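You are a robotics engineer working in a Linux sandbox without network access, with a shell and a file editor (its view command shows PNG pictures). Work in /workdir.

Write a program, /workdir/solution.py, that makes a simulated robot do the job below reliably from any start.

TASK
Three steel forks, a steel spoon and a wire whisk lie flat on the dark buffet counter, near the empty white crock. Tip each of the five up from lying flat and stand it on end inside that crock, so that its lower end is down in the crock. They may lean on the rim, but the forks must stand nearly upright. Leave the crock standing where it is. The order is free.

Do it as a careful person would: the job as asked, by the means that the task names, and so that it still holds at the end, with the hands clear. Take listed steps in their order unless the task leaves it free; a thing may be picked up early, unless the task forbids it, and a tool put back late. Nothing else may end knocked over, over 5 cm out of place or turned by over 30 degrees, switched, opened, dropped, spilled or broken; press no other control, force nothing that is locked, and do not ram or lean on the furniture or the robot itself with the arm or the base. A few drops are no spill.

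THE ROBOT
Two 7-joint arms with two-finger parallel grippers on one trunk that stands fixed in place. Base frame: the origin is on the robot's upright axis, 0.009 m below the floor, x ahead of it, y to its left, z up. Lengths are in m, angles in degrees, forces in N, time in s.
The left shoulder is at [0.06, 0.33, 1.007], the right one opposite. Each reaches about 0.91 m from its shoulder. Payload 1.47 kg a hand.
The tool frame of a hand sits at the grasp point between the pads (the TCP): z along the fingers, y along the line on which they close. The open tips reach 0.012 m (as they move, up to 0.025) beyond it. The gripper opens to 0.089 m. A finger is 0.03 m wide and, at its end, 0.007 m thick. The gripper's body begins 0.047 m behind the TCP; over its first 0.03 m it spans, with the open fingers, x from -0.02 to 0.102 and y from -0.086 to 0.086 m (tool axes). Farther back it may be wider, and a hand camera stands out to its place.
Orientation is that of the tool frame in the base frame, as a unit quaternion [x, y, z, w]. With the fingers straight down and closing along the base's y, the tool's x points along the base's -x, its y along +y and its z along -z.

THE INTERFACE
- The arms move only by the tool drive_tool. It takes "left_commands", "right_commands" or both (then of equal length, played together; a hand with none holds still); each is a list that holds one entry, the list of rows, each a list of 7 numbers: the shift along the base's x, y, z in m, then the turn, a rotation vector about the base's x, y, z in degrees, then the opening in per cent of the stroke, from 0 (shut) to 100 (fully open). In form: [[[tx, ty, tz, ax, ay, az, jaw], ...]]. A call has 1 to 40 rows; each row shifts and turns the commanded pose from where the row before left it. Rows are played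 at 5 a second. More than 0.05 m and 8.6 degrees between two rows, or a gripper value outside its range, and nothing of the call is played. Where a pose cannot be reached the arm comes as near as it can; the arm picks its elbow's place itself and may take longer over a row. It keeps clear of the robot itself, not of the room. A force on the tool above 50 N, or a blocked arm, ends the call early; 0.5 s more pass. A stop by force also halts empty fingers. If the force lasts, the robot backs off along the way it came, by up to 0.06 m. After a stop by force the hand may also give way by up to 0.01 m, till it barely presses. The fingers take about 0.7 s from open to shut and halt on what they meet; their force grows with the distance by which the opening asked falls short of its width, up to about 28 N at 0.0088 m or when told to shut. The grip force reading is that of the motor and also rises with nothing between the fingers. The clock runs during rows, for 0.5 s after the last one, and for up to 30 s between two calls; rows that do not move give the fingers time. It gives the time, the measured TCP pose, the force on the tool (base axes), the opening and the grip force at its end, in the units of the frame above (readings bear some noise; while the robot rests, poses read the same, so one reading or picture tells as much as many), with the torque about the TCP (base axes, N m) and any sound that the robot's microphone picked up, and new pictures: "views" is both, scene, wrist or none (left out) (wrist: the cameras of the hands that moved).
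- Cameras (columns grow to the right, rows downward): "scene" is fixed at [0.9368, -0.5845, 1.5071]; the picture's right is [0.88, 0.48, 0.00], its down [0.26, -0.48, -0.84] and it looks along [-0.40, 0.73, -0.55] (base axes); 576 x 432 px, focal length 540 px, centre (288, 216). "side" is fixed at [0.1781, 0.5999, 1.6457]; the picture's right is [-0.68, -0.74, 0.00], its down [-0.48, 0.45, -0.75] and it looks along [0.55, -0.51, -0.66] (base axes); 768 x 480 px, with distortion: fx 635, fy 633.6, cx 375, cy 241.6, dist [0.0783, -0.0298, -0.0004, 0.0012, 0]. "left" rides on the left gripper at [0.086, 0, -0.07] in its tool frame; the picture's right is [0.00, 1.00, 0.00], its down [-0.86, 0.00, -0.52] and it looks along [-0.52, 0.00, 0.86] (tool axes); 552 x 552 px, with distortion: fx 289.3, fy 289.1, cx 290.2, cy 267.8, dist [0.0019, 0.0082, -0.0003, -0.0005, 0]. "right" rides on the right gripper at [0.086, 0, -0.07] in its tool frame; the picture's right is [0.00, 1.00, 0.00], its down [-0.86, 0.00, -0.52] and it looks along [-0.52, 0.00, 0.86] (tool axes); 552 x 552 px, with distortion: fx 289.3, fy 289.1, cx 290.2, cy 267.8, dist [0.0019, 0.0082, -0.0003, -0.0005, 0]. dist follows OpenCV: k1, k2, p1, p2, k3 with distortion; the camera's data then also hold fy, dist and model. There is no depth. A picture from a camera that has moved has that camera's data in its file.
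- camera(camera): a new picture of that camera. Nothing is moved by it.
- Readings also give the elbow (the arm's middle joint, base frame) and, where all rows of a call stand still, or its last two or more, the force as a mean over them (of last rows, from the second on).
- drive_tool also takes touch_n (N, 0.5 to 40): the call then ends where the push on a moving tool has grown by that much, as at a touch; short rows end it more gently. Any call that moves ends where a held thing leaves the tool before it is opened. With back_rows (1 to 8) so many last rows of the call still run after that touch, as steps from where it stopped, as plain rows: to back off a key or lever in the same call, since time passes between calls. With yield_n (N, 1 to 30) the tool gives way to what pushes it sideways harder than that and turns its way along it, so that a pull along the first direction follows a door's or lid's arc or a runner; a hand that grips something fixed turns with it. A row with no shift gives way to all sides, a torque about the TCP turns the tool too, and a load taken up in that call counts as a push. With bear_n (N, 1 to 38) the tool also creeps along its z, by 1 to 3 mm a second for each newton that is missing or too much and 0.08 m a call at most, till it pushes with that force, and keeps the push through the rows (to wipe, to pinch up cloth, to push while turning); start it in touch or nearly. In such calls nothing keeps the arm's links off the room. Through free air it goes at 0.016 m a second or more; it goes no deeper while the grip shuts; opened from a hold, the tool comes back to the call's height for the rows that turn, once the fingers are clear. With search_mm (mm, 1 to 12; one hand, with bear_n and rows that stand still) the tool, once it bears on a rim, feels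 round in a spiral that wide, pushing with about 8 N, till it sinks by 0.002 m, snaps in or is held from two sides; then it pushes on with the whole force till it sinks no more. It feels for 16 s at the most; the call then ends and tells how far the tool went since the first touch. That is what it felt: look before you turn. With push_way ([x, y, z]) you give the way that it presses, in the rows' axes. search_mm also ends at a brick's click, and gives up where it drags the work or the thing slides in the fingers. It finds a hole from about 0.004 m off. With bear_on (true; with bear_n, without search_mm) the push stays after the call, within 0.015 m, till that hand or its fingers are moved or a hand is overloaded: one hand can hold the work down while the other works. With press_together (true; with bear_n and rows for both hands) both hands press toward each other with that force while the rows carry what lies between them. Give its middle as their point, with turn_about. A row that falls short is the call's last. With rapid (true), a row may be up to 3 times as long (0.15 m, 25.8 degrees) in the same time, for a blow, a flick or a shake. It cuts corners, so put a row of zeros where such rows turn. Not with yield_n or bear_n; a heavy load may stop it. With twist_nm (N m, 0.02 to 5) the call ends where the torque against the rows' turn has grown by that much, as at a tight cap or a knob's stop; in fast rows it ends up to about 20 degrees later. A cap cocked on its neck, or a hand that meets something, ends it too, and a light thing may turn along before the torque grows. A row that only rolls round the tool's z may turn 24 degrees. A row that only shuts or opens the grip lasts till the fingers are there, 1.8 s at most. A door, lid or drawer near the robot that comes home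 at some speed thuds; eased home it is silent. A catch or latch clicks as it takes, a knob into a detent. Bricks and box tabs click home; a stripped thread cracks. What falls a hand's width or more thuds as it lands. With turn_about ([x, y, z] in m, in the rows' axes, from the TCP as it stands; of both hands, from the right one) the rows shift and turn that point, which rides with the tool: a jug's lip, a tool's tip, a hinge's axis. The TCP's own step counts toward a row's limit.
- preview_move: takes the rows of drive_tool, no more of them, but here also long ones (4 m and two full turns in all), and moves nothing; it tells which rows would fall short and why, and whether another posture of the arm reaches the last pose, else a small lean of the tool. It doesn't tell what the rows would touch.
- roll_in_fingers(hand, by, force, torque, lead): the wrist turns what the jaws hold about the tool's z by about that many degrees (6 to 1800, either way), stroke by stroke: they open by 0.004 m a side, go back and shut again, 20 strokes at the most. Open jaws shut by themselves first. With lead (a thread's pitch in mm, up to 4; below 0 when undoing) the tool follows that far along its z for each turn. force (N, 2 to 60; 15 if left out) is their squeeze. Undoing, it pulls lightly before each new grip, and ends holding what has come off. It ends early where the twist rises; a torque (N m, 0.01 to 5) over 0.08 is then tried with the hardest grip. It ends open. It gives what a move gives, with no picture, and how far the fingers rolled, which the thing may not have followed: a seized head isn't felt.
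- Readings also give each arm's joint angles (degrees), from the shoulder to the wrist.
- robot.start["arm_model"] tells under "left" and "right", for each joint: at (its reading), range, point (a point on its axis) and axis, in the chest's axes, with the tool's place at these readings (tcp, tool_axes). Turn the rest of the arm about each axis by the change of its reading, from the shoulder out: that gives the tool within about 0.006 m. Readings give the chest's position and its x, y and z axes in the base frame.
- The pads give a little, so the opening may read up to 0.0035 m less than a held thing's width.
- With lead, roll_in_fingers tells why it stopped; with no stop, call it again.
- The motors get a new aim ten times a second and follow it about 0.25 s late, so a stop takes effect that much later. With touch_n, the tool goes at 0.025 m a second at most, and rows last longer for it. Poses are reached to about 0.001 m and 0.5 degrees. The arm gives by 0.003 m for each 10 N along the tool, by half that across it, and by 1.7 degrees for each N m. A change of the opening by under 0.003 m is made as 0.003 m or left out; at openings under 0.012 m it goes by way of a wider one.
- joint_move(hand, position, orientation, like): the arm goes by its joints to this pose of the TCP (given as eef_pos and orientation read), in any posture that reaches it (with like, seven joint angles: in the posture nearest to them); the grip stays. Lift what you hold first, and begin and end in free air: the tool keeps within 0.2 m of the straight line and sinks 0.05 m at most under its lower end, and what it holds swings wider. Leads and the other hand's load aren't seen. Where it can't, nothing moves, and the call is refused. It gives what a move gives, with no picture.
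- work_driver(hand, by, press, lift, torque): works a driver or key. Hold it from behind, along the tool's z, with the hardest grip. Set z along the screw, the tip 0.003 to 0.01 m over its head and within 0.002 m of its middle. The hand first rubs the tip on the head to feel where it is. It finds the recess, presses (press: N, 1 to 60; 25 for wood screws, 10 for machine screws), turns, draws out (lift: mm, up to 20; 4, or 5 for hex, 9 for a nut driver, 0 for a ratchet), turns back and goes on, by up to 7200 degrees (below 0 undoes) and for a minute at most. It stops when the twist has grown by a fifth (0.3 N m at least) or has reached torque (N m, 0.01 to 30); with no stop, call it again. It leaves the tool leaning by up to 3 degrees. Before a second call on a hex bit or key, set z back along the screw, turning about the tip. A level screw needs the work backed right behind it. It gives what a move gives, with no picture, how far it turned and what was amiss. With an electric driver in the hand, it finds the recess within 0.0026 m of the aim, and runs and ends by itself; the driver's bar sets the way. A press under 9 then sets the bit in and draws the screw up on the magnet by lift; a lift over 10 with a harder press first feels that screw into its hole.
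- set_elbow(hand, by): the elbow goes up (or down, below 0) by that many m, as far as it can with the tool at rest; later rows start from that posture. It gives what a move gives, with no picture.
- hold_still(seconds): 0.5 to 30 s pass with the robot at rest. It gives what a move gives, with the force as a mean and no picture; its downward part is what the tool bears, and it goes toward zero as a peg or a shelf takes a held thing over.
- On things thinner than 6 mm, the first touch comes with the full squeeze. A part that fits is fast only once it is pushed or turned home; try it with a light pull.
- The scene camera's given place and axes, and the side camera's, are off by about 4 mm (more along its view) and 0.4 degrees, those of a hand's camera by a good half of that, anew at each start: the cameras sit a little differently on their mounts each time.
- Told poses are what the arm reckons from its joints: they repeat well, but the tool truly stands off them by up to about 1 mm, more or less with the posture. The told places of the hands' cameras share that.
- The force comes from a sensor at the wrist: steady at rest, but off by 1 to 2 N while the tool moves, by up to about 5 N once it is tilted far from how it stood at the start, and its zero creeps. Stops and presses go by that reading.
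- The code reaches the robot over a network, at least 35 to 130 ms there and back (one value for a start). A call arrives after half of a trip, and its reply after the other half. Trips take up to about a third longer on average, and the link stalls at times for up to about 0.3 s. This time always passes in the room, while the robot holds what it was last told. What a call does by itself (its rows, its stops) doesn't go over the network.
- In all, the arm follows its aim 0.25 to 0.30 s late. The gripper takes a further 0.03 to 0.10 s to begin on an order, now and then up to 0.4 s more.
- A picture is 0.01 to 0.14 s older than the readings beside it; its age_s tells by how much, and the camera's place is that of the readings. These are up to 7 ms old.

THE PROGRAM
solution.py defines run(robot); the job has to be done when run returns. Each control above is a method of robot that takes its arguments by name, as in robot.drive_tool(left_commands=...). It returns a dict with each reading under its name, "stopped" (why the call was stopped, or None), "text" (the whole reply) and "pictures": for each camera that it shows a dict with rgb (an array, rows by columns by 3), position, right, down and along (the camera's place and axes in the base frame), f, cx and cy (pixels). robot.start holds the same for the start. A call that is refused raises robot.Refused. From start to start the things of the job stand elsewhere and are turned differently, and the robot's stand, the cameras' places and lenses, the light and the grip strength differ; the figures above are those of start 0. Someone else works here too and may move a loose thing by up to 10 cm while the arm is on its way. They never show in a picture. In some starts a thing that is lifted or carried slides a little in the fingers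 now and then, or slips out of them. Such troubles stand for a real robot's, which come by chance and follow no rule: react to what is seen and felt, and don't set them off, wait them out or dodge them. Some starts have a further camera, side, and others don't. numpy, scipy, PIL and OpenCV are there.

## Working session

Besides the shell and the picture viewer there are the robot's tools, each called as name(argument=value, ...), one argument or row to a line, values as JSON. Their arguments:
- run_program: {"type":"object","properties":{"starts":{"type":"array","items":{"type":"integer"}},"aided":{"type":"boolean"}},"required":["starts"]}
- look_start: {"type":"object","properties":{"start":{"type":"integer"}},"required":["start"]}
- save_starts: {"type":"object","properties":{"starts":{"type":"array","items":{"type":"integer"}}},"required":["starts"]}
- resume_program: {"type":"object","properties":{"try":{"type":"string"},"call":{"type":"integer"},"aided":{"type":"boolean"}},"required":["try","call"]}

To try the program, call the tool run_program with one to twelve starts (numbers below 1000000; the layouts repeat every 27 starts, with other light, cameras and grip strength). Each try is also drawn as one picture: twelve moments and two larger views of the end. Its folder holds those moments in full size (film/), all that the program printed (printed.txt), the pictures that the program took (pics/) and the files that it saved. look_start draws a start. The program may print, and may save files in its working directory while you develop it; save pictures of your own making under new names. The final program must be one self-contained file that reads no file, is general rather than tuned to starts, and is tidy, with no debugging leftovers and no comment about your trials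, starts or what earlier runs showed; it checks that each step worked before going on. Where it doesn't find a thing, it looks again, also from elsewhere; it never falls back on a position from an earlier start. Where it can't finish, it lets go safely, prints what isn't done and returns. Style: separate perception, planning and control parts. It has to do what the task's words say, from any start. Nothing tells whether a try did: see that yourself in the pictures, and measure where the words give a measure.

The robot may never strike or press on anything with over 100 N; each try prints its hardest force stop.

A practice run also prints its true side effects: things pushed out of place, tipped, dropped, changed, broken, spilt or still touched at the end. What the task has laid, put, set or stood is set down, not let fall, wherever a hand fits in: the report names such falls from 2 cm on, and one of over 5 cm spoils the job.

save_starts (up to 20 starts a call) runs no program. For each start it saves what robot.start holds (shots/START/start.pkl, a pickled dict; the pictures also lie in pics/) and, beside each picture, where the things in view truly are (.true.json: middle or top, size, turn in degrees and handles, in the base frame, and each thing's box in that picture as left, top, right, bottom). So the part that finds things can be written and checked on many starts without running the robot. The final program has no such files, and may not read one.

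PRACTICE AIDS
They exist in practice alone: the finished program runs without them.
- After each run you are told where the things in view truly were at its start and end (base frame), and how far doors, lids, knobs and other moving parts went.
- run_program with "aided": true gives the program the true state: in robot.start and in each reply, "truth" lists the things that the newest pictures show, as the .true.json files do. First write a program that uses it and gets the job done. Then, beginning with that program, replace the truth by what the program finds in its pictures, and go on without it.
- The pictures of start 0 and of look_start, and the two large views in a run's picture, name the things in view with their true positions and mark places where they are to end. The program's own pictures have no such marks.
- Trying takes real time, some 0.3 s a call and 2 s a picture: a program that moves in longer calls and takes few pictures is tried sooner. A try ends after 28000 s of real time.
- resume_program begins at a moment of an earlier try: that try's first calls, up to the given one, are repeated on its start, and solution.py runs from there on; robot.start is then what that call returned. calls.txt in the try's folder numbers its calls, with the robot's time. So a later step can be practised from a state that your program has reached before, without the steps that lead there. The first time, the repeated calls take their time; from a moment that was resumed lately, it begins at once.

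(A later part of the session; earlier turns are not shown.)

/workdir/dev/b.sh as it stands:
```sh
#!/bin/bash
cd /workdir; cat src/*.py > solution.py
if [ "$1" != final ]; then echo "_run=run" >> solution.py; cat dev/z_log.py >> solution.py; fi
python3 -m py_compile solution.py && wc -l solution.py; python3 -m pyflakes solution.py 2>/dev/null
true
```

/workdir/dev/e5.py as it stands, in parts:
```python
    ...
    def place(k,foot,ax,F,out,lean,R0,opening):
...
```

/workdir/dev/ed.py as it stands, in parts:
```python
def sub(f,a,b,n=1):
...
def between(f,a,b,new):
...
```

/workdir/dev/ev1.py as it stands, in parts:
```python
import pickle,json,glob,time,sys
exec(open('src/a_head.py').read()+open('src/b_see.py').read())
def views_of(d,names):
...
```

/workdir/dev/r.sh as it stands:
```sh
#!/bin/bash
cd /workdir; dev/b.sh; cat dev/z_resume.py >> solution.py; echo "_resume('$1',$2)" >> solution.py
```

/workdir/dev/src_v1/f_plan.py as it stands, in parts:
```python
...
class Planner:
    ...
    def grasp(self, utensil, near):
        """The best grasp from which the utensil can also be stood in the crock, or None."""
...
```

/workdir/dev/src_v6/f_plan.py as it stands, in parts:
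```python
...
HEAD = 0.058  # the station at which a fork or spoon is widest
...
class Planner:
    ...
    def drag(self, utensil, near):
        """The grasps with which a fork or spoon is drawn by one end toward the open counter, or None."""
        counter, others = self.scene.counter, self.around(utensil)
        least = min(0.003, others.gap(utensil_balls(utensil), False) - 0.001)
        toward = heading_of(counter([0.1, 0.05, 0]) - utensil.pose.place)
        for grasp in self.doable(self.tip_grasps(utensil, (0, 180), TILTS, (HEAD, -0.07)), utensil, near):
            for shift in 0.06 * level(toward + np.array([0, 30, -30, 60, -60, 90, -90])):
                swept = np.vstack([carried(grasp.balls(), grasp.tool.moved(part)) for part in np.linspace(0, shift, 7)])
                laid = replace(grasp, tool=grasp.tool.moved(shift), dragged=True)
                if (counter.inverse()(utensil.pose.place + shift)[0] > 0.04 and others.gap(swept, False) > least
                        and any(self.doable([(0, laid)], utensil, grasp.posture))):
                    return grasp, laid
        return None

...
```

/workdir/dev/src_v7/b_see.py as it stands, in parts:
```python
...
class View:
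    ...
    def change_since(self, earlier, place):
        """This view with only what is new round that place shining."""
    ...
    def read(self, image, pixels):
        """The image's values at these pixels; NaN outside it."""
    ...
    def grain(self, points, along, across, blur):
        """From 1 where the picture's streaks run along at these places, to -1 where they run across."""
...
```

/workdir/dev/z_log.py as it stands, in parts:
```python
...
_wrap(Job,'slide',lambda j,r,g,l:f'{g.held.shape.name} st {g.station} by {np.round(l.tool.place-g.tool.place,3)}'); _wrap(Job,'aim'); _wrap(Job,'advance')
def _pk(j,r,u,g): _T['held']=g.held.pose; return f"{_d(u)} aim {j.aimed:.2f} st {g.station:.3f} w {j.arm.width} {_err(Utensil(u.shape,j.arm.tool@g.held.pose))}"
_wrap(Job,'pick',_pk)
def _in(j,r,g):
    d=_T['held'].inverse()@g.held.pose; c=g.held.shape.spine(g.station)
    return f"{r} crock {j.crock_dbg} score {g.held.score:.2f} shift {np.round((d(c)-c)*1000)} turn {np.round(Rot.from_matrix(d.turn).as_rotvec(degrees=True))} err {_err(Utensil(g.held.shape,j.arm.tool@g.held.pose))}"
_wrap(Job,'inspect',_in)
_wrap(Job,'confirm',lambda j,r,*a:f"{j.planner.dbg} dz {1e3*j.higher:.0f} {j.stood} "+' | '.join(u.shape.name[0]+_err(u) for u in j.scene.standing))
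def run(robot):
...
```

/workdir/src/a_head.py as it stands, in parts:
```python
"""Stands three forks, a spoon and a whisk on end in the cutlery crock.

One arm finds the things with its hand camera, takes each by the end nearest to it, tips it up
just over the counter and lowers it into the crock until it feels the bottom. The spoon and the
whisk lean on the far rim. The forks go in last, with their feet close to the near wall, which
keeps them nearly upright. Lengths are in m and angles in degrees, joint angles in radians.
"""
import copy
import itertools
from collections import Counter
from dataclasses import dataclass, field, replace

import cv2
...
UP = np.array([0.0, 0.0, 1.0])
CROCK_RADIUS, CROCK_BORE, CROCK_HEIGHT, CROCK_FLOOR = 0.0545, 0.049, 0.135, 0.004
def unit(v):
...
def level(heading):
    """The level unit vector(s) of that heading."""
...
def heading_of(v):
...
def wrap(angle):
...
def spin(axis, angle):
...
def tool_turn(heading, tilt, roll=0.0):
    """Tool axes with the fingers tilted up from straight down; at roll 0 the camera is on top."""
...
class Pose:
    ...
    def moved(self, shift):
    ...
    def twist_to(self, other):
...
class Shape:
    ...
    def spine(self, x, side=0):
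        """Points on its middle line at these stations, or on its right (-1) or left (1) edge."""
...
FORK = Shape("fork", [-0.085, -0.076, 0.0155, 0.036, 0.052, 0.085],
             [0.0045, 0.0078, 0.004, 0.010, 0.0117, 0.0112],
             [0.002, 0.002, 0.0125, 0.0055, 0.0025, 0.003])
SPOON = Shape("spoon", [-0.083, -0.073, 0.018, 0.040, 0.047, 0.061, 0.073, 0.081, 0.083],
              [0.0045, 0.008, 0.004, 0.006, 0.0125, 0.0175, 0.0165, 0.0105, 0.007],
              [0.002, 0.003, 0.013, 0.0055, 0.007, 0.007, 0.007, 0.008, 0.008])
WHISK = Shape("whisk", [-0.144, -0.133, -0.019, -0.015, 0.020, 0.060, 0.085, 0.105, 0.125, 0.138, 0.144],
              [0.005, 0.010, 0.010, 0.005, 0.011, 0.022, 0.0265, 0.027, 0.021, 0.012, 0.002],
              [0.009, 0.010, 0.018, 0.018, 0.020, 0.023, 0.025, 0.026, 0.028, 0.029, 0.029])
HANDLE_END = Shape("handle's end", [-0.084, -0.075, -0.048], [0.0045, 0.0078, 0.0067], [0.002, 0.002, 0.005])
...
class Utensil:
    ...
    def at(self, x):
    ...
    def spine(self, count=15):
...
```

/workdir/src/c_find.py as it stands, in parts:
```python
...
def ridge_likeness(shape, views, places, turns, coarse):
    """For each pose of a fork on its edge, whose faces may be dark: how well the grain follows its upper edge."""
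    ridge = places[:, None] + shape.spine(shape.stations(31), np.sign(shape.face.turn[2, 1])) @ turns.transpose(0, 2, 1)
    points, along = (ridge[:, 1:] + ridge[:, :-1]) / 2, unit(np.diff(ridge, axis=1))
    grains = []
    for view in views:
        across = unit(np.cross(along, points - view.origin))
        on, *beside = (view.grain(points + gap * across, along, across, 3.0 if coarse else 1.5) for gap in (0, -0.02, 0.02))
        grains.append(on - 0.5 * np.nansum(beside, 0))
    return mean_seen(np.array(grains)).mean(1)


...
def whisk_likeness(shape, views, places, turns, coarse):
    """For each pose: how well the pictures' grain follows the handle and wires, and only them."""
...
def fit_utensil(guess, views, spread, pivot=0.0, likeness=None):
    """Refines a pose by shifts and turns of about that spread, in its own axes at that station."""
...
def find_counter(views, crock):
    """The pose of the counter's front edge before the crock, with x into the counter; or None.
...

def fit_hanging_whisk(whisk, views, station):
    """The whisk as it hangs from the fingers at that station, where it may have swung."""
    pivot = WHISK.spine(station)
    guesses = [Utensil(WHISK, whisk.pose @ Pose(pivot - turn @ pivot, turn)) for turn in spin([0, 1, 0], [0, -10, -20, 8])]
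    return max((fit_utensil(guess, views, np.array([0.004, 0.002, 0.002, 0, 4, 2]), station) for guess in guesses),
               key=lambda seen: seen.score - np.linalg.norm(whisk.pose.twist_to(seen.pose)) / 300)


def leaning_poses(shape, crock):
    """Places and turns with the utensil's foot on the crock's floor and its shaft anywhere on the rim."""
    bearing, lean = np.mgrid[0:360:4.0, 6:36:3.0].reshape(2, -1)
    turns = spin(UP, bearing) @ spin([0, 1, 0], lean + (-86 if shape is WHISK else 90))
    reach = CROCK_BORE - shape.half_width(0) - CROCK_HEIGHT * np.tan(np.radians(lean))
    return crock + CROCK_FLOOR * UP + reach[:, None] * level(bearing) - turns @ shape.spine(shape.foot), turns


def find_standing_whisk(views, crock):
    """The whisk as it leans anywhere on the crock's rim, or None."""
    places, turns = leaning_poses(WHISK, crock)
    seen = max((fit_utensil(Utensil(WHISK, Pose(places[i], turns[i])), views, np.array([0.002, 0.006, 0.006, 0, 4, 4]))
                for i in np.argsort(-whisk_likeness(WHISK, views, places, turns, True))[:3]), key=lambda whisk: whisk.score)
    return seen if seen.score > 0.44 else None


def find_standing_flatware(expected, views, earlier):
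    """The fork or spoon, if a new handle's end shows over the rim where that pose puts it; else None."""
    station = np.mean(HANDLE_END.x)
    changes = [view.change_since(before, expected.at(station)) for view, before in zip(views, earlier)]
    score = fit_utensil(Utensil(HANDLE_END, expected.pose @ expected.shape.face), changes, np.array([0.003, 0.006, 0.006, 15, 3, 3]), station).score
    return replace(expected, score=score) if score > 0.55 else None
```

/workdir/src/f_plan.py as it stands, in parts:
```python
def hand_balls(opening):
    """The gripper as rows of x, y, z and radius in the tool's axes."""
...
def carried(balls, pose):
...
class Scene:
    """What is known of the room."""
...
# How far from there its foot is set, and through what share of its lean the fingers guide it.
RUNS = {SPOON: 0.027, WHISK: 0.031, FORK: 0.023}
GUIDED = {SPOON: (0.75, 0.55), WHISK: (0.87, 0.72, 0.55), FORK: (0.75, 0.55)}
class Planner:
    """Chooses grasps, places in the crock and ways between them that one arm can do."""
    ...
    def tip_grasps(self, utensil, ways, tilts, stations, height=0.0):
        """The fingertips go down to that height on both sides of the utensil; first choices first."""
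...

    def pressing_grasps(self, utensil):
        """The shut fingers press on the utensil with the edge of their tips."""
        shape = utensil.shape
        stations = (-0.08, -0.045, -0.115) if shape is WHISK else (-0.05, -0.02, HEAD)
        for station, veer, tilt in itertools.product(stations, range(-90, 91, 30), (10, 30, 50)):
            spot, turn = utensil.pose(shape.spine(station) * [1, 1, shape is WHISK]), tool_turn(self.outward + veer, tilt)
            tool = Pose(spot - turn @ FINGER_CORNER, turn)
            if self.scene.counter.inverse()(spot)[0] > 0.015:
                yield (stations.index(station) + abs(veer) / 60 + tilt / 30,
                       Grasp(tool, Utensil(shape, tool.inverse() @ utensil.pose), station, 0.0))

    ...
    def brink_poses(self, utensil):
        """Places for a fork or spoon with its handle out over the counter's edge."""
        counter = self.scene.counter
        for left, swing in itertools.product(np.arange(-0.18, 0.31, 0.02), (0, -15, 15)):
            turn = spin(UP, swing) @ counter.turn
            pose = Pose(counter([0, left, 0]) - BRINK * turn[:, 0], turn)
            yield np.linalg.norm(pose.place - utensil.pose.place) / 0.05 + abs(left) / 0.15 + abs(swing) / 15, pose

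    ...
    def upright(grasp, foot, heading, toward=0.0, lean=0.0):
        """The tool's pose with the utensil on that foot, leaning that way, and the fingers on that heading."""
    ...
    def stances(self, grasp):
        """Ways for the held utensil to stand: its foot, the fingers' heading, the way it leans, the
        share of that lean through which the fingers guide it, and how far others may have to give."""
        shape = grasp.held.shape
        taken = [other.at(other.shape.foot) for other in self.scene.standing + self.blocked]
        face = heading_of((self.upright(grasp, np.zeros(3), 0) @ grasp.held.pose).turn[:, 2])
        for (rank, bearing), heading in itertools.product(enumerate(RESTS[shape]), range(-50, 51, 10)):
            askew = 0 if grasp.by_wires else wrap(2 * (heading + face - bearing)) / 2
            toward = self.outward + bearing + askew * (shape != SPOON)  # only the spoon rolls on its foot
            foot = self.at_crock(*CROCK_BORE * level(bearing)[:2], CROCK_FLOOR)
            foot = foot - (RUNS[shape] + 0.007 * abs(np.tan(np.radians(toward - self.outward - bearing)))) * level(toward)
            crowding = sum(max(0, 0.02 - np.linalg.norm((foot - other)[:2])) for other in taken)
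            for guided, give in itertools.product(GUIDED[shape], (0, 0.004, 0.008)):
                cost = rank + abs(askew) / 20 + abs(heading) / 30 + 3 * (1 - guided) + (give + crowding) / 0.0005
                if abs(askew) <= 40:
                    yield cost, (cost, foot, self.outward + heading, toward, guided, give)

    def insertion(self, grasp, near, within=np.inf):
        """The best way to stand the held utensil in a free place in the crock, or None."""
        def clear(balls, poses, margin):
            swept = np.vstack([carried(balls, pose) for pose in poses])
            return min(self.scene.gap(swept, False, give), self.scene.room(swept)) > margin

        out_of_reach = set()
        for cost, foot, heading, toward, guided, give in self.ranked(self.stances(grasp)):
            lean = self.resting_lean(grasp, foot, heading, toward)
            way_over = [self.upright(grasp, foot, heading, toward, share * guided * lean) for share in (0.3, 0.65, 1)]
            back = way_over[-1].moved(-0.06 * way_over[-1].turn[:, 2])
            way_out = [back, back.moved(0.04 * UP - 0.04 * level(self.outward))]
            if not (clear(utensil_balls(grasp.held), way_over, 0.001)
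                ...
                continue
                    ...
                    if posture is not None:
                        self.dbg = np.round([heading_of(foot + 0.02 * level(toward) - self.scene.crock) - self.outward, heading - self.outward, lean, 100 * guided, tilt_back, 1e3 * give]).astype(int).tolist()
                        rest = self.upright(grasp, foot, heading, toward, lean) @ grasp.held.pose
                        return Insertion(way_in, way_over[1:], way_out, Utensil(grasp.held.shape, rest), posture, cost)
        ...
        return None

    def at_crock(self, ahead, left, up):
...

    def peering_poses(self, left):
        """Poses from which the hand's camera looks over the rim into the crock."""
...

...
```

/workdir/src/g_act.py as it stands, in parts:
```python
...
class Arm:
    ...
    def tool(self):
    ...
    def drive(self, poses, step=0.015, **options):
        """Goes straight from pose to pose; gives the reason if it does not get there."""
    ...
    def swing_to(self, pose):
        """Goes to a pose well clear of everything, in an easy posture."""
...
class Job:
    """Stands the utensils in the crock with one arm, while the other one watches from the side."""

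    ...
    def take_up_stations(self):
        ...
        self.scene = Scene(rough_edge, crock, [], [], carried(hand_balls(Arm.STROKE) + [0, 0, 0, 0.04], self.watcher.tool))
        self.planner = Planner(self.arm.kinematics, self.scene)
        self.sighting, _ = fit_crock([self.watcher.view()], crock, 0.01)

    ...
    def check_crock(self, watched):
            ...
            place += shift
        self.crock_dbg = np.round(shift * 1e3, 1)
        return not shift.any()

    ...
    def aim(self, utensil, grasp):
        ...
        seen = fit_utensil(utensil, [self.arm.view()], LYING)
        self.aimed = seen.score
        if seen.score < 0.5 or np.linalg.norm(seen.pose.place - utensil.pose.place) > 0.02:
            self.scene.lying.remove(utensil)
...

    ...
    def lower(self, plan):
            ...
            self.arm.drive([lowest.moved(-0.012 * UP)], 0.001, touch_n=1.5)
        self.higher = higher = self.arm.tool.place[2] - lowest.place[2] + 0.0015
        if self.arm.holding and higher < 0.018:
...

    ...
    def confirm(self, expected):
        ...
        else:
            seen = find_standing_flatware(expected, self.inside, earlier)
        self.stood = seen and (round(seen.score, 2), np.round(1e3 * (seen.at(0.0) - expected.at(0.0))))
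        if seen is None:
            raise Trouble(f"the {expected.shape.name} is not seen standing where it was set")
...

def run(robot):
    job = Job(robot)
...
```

```bash
cd /workdir && export OMP_NUM_THREADS=1 OPENBLAS_NUM_THREADS=1 && python3 - <<'E'
exec(open('/workdir/dev/ed.py').read())
sub('f_plan.py','range(-90, 91, 30), (10, 30, 50))','range(-90, 91, 15), (10, 30, 45, 58))')
sub('f_plan.py','(-0.08, -0.045, -0.115) if shape','(-0.075, -0.045, -0.1, -0.12) if shape')
E
time python3 dev/t22.py 042_start1030 194 whisk | grep -v False
```

```text
[[0.212 0.051 0.009]
 [0.264 0.099 0.014]
 [0.316 0.148 0.019]
 [0.368 0.196 0.024]
 [0.42  0.245 0.029]]
own gap -0.006379832776176932
lifting 0
pressing [-0.075, -0.045, -0.1]
(-0.075, array([-0.0546609 , -0.02474238,  0.        ]))
(-0.075, array([-0.0546609 , -0.02474238,  0.        ]))
outward 0.07222577368668909 -38.970288905715265
-0.075 -45 45 [100.  -4.  -5.] 8 7 True
-0.075 -45 58 [111.   5.   5.] 7 7 True
-0.045 -45 58 [89.  9.  9.] 7 7 True
-0.1 -60 58 [129.   1.   1.] 7 7 True
-0.1 -45 45 [118.  -3.  -3.] 7 7 True
-0.1 -45 58 [129.   3.   3.] 7 7 True
-0.1 -30 58 [129.  -6.  -6.] 7 7 True
-0.12 -60 58 [143.  -4.  -4.] 7 7 True
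-0.12 -45 58 [144.  -4.  -4.] 7 7 True
-0.12 -30 58 [144.  -5.  -5.] 7 6 True
real	0m4.167s
user	0m4.020s
sys	0m0.089s
```

```bash
cd /workdir && dev/r.sh 042_start1030 194
```

```text
1568 solution.py
```

resume_program(
  try="042_start1030",
  call=194,
  aided=true,
)

```text
start 1030: the program ran to its end; ended at 800 s after 189 calls; force stops 0; side effects: none; picture: runs/044_start1030/film.png
truly, at the start (base frame, m): fork middle [0.553, -0.325, 0.866], turned 38.0 degrees; fork middle [0.651, -0.214, 0.866], turned -39.0 degrees; fork middle [0.695, -0.16, 0.866], turned -39.0 degrees; spoon middle [0.647, -0.417, 0.867], turned 146.0 degrees; cutlery crock middle [0.791, -0.328, 0.927], turned -39.0 degrees; whisk middle [0.807, -0.125, 0.886], turned -48.0 degrees; serving tongs middle [0.341, -0.534, 0.903], turned -125.0 degrees
truly, at the end (base frame, m): fork middle [0.756, -0.368, 0.949], turned 18.0 degrees; fork middle [0.758, -0.308, 0.949], turned -32.0 degrees; fork middle [0.745, -0.34, 0.949], turned -10.0 degrees; spoon middle [0.82, -0.355, 0.947], turned 156.0 degrees; cutlery crock middle [0.787, -0.338, 0.927], turned -26.0 degrees; whisk middle [0.82, -0.3, 1.007], turned 20.0 degrees; bread loaf middle [0.47, -0.533, 0.924], turned -126.0 degrees; serving tongs middle [0.341, -0.534, 0.903], turned -125.0 degrees; apple middle [1.011, 0.286, 1.081], turned -65.0 degrees
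truly, parts that move: cereal-side toaster cancel button slides from 0 (shut) to 2 (open) mm: -0 at the start, -0 to -0 on the way, -0 at the end; cereal-side toaster browning dial turns from 0 (shut) to 250 (open) degrees: 100 at the start, 100 to 100 on the way, 100 at the end; granola dispenser knob turns from 0 (shut) to 360 (open) degrees: 0 at the start, 0 to 0 on the way, 0 at the end; oat rings dispenser knob turns from 0 (shut) to 360 (open) degrees: -0 at the start, -0 to -0 on the way, 0 at the end; cereal cabinet drawer slides from 0 (shut) to 400 (open) mm: 0 at the start, 0 to 0 on the way, 0 at the end; cereal-side toaster lever slides from 0 (shut) to 76 (open) mm: -0 at the start, -0 to -0 on the way, -0 at the end; milk jug lid turns from 0 (shut) to 85 (open) degrees: -0 at the start, -0 to -0 on the way, -0 at the end; corn flakes dispenser knob turns from 0 (shut) to 360 (open) degrees: -0 at the start, -0 to -0 on the way, -0 at the end
```

```bash
cd /workdir && dev/g.sh 044 | head -30
```

```text
== 044_start1030
sur edge 0.257 -39 w0.56 f0.90 f0.84 f0.79
# slide whisk st -0.075 by [-0.058  0.015  0.   ]
sur edge 0.254 -39 w0.58 f0.89 f0.84 f0.80
sur edge 0.254 -39 w0.71 f0.89 f0.84 f0.79
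# inspect False crock [0. 0. 0] score 0.62 shift [-4.  4. -4] turn [ 0. -3. -1] err [-1  2 -8] t87 <45,-50 dz-5 0.61 w[ -9 -11 2] t95> <-179,-10 dz2 0.88 f[ 1 -1 0] t99> <-134,20 dz2 0.83 f[ 4 -1 0] t100> <136,-30 dz2 0.65 f[ 1 -2 0] t99>
All five stand in the crock
```

```bash
cd /workdir && dev/r.sh 042_start1053 448
```

```text
1568 solution.py
```

resume_program(
  try="042_start1053",
  call=448,
  aided=true,
)

```text
start 1053: the program ran to its end; ended at 1109 s after 90 calls; force stops 0; side effects: none; picture: runs/045_start1053/film.png
truly, at the start (base frame, m): fork middle [0.743, -0.01, 0.866], turned -2.0 degrees; fork middle [0.702, 0.076, 0.866], turned -3.0 degrees; fork middle [0.706, 0.146, 0.866], turned -3.0 degrees; spoon middle [0.725, -0.112, 0.866], turned 20.0 degrees; cutlery crock middle [0.882, 0.067, 0.927], turned -3.0 degrees; whisk middle [0.762, 0.301, 0.886], turned -149.0 degrees
truly, at the end (base frame, m): fork middle [0.87, 0.096, 0.949], turned -46.0 degrees; fork middle [0.854, 0.036, 0.946], turned 3.0 degrees; fork middle [0.841, 0.074, 0.948], turned -16.0 degrees; spoon middle [0.917, 0.041, 0.947], turned 150.0 degrees; cutlery crock middle [0.88, 0.062, 0.927], turned 2.0 degrees; whisk middle [0.908, 0.094, 1.009], turned 30.0 degrees; serving tongs middle [0.639, -0.365, 0.902], turned -89.0 degrees; bread loaf middle [0.743, -0.288, 0.923], turned -90.0 degrees; bread loaf middle [0.733, -0.464, 0.923], turned -90.0 degrees; bread board middle [0.688, -0.374, 0.873], turned -89.0 degrees; butter portion middle [0.956, -0.587, 1.206], turned -94.0 degrees
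truly, parts that move: milk jug lid turns from 0 (shut) to 85 (open) degrees: -0 at the start, -0 to -0 on the way, -0 at the end; cereal-side toaster cancel button slides from 0 (shut) to 2 (open) mm: -0 at the start, -0 to -0 on the way, -0 at the end; cereal-side toaster browning dial turns from 0 (shut) to 250 (open) degrees: 100 at the start, 100 to 100 on the way, 100 at the end; granola dispenser knob turns from 0 (shut) to 360 (open) degrees: -0 at the start, -0 to -0 on the way, 0 at the end; oat rings dispenser knob turns from 0 (shut) to 360 (open) degrees: -0 at the start, -0 to -0 on the way, -0 at the end; cereal cabinet drawer slides from 0 (shut) to 400 (open) mm: 0 at the start, 0 to 0 on the way, 0 at the end; corn flakes dispenser knob turns from 0 (shut) to 360 (open) degrees: -0 at the start, -0 to -0 on the way, -0 at the end; cereal-side toaster lever slides from 0 (shut) to 76 (open) mm: -0 at the start, -0 to -0 on the way, -0 at the end
```

```bash
cd /workdir && dev/g.sh 045 | head -30; dev/r.sh 042_start1054 61
```

```text
== 045_start1053
sur edge 0.247 -3 f0.94E
# slide fork st -0.05 by [ 0.002 -0.06   0.   ]
sur edge 0.247 -3 f0.80O <136,-30 dz0 0.91 f[-2 2 0] t75>
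All five stand in the crock
1568 solution.py
```

resume_program(
  try="042_start1054",
  call=61,
  aided=true,
)

```text
start 1054: the program ran to its end; ended at 618 s after 247 calls; force stops 0; side effects: none; picture: runs/046_start1054/film.png
truly, at the start (base frame, m): fork middle [0.669, 0.014, 0.855], turned 178.0 degrees; fork middle [0.649, 0.102, 0.855], turned -3.0 degrees; fork middle [0.643, 0.17, 0.855], turned -26.0 degrees; spoon middle [0.67, -0.075, 0.855], turned 4.0 degrees; cutlery crock middle [0.829, 0.093, 0.916], turned -3.0 degrees; whisk middle [0.711, 0.313, 0.875], turned -168.0 degrees
truly, at the end (base frame, m): fork middle [0.818, 0.134, 0.938], turned -70.0 degrees; fork middle [0.798, 0.064, 0.938], turned 34.0 degrees; fork middle [0.789, 0.104, 0.938], turned -20.0 degrees; spoon middle [0.85, 0.059, 0.936], turned 120.0 degrees; cutlery crock middle [0.829, 0.093, 0.916], turned -3.0 degrees; whisk middle [0.859, 0.117, 0.999], turned 34.0 degrees; serving tongs middle [0.586, -0.34, 0.892], turned -89.0 degrees; bread loaf middle [0.69, -0.263, 0.913], turned -90.0 degrees; bread loaf middle [0.681, -0.438, 0.913], turned -90.0 degrees; bread board middle [0.636, -0.348, 0.863], turned -89.0 degrees; butter portion middle [0.904, -0.561, 1.196], turned -94.0 degrees
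truly, parts that move: milk jug lid turns from 0 (shut) to 85 (open) degrees: -0 at the start, -0 to -0 on the way, -0 at the end; cereal-side toaster cancel button slides from 0 (shut) to 2 (open) mm: -0 at the start, -0 to -0 on the way, -0 at the end; cereal-side toaster browning dial turns from 0 (shut) to 250 (open) degrees: 100 at the start, 100 to 100 on the way, 100 at the end; granola dispenser knob turns from 0 (shut) to 360 (open) degrees: -0 at the start, -0 to -0 on the way, -0 at the end; oat rings dispenser knob turns from 0 (shut) to 360 (open) degrees: -0 at the start, -0 to -0 on the way, -0 at the end; cereal cabinet drawer slides from 0 (shut) to 400 (open) mm: 0 at the start, 0 to 0 on the way, 0 at the end; corn flakes dispenser knob turns from 0 (shut) to 360 (open) degrees: -0 at the start, -0 to -0 on the way, -0 at the end; cereal-side toaster lever slides from 0 (shut) to 76 (open) mm: -0 at the start, -0 to -0 on the way, -0 at the end
```

```bash
cd /workdir && dev/g.sh 046 | head -30
```

```text
== 046_start1054
sur edge 0.247 -3 w0.80 f0.87 s0.82O f0.80 f0.78
# slide spoon st -0.02 by [-0.041 -0.044  0.   ]
sur edge 0.247 -3 w0.80 f0.89 f0.88 s0.81O f0.78 <47,40 dz-5 0.58 w[-2 -6 -5] t78> <125,-50 dz1 0.76 f[ 1 -3 -1] t99> <180,0 dz0 0.95 f[ 1 0 -1] t99> <-45,-10 dz0 0.86 s[ 0 0 -2] t98> <-125,50 dz0 0.72 f[ 0 1 -1] t99>
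All five stand in the crock
```

```bash
cd /workdir && python3 - <<'E'
exec(open('/workdir/dev/ed.py').read())
import re
between('f_plan.py','                        self.dbg =','                        rest = self.upright','')
sub('g_act.py','        self.crock_dbg = np.round(shift * 1e3, 1)\n','')
sub('g_act.py','        self.aimed = seen.score\n','')
sub('g_act.py','self.higher = higher =','higher =')
between('g_act.py','        self.stood =','        if seen is None:','')
between('a_head.py','"""Stands','import copy','''"""Stands three forks, a spoon and a whisk on end in the cutlery crock.

The arm nearer to the crock finds the things with its hand camera; the other one watches the crock
from the side. A fork or spoon is first laid with its handle out over the counter's edge, where the
fingers can take the handle's whole end. Each utensil is tipped up just over the counter, lowered
into the crock until the floor is felt, leant toward the rim, let go and checked from two sides.
The spoon and the whisk lean on the far rim. The forks go in last, with their feet close to the
wall, which keeps them nearly upright. After a step that failed, the counter is searched anew.

Lengths are in m and angles in degrees, joint angles in radians.
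"""
''')
# dev logger without debug attributes
f='/workdir/dev/z_log.py'
sub(f," aim {j.aimed:.2f} st"," aim - st")
sub(f,"{j.crock_dbg}","{_T['cs']}")
sub(f,"{j.planner.dbg} dz {1e3*j.higher:.0f} {j.stood} ","{_stance(j,a[0])} dz {_T.get('dz',0):.0f} {(round(j.scene.standing[-1].score,2),np.round(1e3*(j.scene.standing[-1].at(0.0)-a[0].at(0.0))))} ")
sub(f,"def run(robot):",'''_cs=crock_shift
def crock_shift(*a):
    s=_cs(*a); _T['cs']=np.round(s*1e3,1); return s
_lo=Job.lower
def _lower(j,plan):
    r=_lo(j,plan); _T['dz']=1e3*(j.arm.tool.place[2]-plan.way_over[-1].place[2]); _T['hd']=heading_of(plan.way_in[1].turn[:,2])-j.planner.outward; _T['cost']=plan.cost
    if not r: print('# BLOCKED',round(_T['dz']))
    return r
Job.lower=_lower
def _stance(j,u):
    lo,hi=u.at(u.shape.foot),u.at(-u.shape.foot)
    return np.round([wrap(heading_of(hi-j.scene.crock)-j.planner.outward),_T['hd'],np.degrees(np.arccos(unit(hi-lo)[2])),75,0,_T['cost']*(_T['cost']>12)]).astype(int).tolist()
def run(robot):''')
E
awk 'length>120 {print FILENAME":"FNR": "$0}' src/*.py
```

```text
src/c_find.py:38:         on, *beside = (view.grain(points + gap * across, along, across, 3.0 if coarse else 1.5) for gap in (0, -0.02, 0.02))
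src/c_find.py:216:     guesses = [Utensil(WHISK, whisk.pose @ Pose(pivot - turn @ pivot, turn)) for turn in spin([0, 1, 0], [0, -10, -20, 8])]
src/c_find.py:233:                 for i in np.argsort(-whisk_likeness(WHISK, views, places, turns, True))[:3]), key=lambda whisk: whisk.score)
src/c_find.py:241:     score = fit_utensil(Utensil(HANDLE_END, expected.pose @ expected.shape.face), changes, np.array([0.003, 0.006, 0.006, 15, 3, 3]), station).score
src/f_plan.py:180:         stations = {FORK: (HEAD,), SPOON: (-0.002, -0.02)}[utensil.shape] if utensil.shape.turned_over else (-0.002, 0.018)
src/f_plan.py:188:             spot, turn = utensil.pose(shape.spine(station) * [1, 1, shape is WHISK]), tool_turn(self.outward + veer, tilt)
src/f_plan.py:256:         for inland, left, swing in itertools.product((0.13, 0.16), (0.14, 0.18, 0.22, 0.26), (0, 25, -25, 180, 155, -155)):
src/f_plan.py:295:         ways = level(heading_of(counter([0.1, 0.05, 0]) - utensil.pose.place) + np.array([0, 35, -35, 70, -70, 105, -105]))
src/f_plan.py:345:             foot = foot - (RUNS[shape] + 0.007 * abs(np.tan(np.radians(toward - self.outward - bearing)))) * level(toward)
src/f_plan.py:388:             feet = [self.at_crock(ahead - back, side, 0.007) for side in (left, 0.16) for back in (0.02, 0.06, -0.02, 0.1)]
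src/f_plan.py:393:         return [self.upright(grasp, self.at_crock(ahead, side, up), heading + veer, inland + aside * np.sign(side + 0.045), lean)
src/g_act.py:141:         self.watcher.swing_to(Pose(crock + spin(UP, ahead) @ [-0.33, side * 0.4, 0.42], tool_turn(ahead - side * 55, 65)))
src/g_act.py:143:         self.scene = Scene(rough_edge, crock, [], [], carried(hand_balls(Arm.STROKE) + [0, 0, 0, 0.04], self.watcher.tool))
src/g_act.py:306:             self.arm.drive([self.arm.tool.moved(laid.tool.place - grasp.tool.place)], 0.004, bear_n=3, push_way=[0, 0, -1])
```

```bash
cd /workdir && python3 - <<'E'
exec(open('/workdir/dev/ed.py').read())
sub('c_find.py','''    grains = []
    for view in views:
        across = unit(np.cross(along, points - view.origin))
        on, *beside = (view.grain(points + gap * across, along, across, 3.0 if coarse else 1.5) for gap in (0, -0.02, 0.02))
''','''    grains, blur = [], 3.0 if coarse else 1.5
    for view in views:
        across = unit(np.cross(along, points - view.origin))
        on, *beside = (view.grain(points + gap * across, along, across, blur) for gap in (0, -0.02, 0.02))
''')
between('c_find.py','def fit_hanging_whisk(','def leaning_poses(','''def fit_hanging_whisk(whisk, views, station):
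    """The whisk as it hangs from the fingers at that station, where it may have swung."""
    pivot, spread = WHISK.spine(station), np.array([0.004, 0.002, 0.002, 0, 4, 2])
    fits = [fit_utensil(Utensil(WHISK, whisk.pose @ Pose(pivot - turn @ pivot, turn)), views, spread, station)
            for turn in spin([0, 1, 0], [0, -10, -20, 8])]
    return max(fits, key=lambda seen: seen.score - np.linalg.norm(whisk.pose.twist_to(seen.pose)) / 300)


''')
between('c_find.py','def find_standing_whisk(',None,'''def find_standing_whisk(views, crock):
    """The whisk as it leans anywhere on the crock's rim, or None."""
    places, turns = leaning_poses(WHISK, crock)
    fits = [fit_utensil(Utensil(WHISK, Pose(places[i], turns[i])), views, np.array([0.002, 0.006, 0.006, 0, 4, 4]))
            for i in np.argsort(-whisk_likeness(WHISK, views, places, turns, True))[:3]]
    seen = max(fits, key=lambda whisk: whisk.score)
    return seen if seen.score > 0.44 else None


def find_standing_flatware(expected, views, earlier):
    """The fork or spoon, if a new handle's end shows over the rim where that pose puts it; else None."""
    station, handle_end = np.mean(HANDLE_END.x), Utensil(HANDLE_END, expected.pose @ expected.shape.face)
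    changes = [view.change_since(before, expected.at(station)) for view, before in zip(views, earlier)]
    score = fit_utensil(handle_end, changes, np.array([0.003, 0.006, 0.006, 15, 3, 3]), station).score
    return replace(expected, score=score) if score > 0.55 else None
''')
between('f_plan.py','        stations = {FORK: (HEAD,)','    def pressing_grasps','''        stations = (-0.002, 0.018)
        if utensil.shape.turned_over:
            stations = () if utensil.shape.on_edge else (HEAD,) if utensil.shape == FORK else (-0.002, -0.02)
        return self.tip_grasps(utensil, (0, 180), (0, 20, 35, 50, -20), stations)

''')
sub('f_plan.py','''            spot, turn = utensil.pose(shape.spine(station) * [1, 1, shape is WHISK]), tool_turn(self.outward + veer, tilt)
''','''            spot = utensil.pose(shape.spine(station) * [1, 1, shape is WHISK])
            turn = tool_turn(self.outward + veer, tilt)
''')
sub('f_plan.py','''        counter = self.scene.counter
        for inland, left, swing in itertools.product((0.13, 0.16), (0.14, 0.18, 0.22, 0.26), (0, 25, -25, 180, 155, -155)):
''','''        counter, swings = self.scene.counter, (0, 25, -25, 180, 155, -155)
        for inland, left, swing in itertools.product((0.13, 0.16), (0.14, 0.18, 0.22, 0.26), swings):
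''')
sub('f_plan.py','''        ways = level(heading_of(counter([0.1, 0.05, 0]) - utensil.pose.place) + np.array([0, 35, -35, 70, -70, 105, -105]))
''','''        toward = heading_of(counter([0.1, 0.05, 0]) - utensil.pose.place)
        ways = level(toward + np.array([0, 35, -35, 70, -70, 105, -105]))
''')
sub('f_plan.py','''            toward = self.outward + bearing + askew * (shape != SPOON)  # only the spoon rolls on its foot
            foot = self.at_crock(*CROCK_BORE * level(bearing)[:2], CROCK_FLOOR)
            foot = foot - (RUNS[shape] + 0.007 * abs(np.tan(np.radians(toward - self.outward - bearing)))) * level(toward)
''','''            aslant = 0 if shape == SPOON else askew  # only the spoon rolls on its foot
            toward, run = self.outward + bearing + aslant, RUNS[shape] + 0.007 * abs(np.tan(np.radians(aslant)))
            foot = self.at_crock(*CROCK_BORE * level(bearing)[:2], CROCK_FLOOR) - run * level(toward)
''')
between('f_plan.py','            feet = [self.at_crock(ahead - back','    def peering_poses','''            choices = itertools.product((15, 30), (left, 0.16), (0.02, 0.06, -0.02, 0.1))
            return [self.upright(grasp, self.at_crock(ahead - back, side, 0.007), heading, heading, lean)
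                    for lean, side, back in choices]
        inland = heading_of(self.scene.counter.turn[:, 0])
        choices = itertools.product((0.03, 0.075), (-0.11, -0.15), (np.clip(left, -0.08, 0.15), -0.08),
                                    ((50, 20), (-60, 20), (0, 0)), (0, -25, 25))
        return [self.upright(grasp, self.at_crock(ahead, side, up), heading + veer,
                             inland + aside * np.sign(side + 0.045), lean)
                for up, ahead, side, (aside, lean), veer in choices]

''')
between('g_act.py','        self.watcher.swing_to(Pose(crock','        self.planner = Planner(','''        post = crock + spin(UP, ahead) @ [-0.33, side * 0.4, 0.42]
        self.watcher.swing_to(Pose(post, tool_turn(ahead - side * 55, 65)))
        idle_hand = carried(hand_balls(Arm.STROKE) + [0, 0, 0, 0.04], self.watcher.tool)
        rough_edge = find_counter(views, crock) or Pose(crock - 0.25 * level(ahead), spin(UP, ahead))
        self.scene = Scene(rough_edge, crock, [], [], idle_hand)
''')
sub('g_act.py','''            self.arm.drive([self.arm.tool.moved(laid.tool.place - grasp.tool.place)], 0.004, bear_n=3, push_way=[0, 0, -1])
''','''            end = self.arm.tool.moved(laid.tool.place - grasp.tool.place)
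            self.arm.drive([end], 0.004, bear_n=3, push_way=[0, 0, -1])
''')
sub('f_plan.py','toward, run = self.outward + bearing + aslant, RUNS','toward, inset = self.outward + bearing + aslant, INSETS')
sub('f_plan.py','- run * level(toward)','- inset * level(toward)')
sub('f_plan.py','RUNS = {','INSETS = {')
E
awk 'length>120 {print FILENAME":"FNR": "$0}' src/*.py; dev/b.sh
cat > dev/e.py <<'E'
# e.py < text : upright check from the reported end positions
import sys,re,numpy as np
E
ls runs/046*/; tail -5 runs/046*/calls.txt | cut -c1-200
```

```text
1590 solution.py
calls.txt
film
film.png
log.pkl
pics
printed.txt
solution.py
304 610.6 s drive_tool
305 614.3 s joint_move
306 615.2 s drive_tool
307 616.8 s joint_move
308 618.4 s joint_move
```

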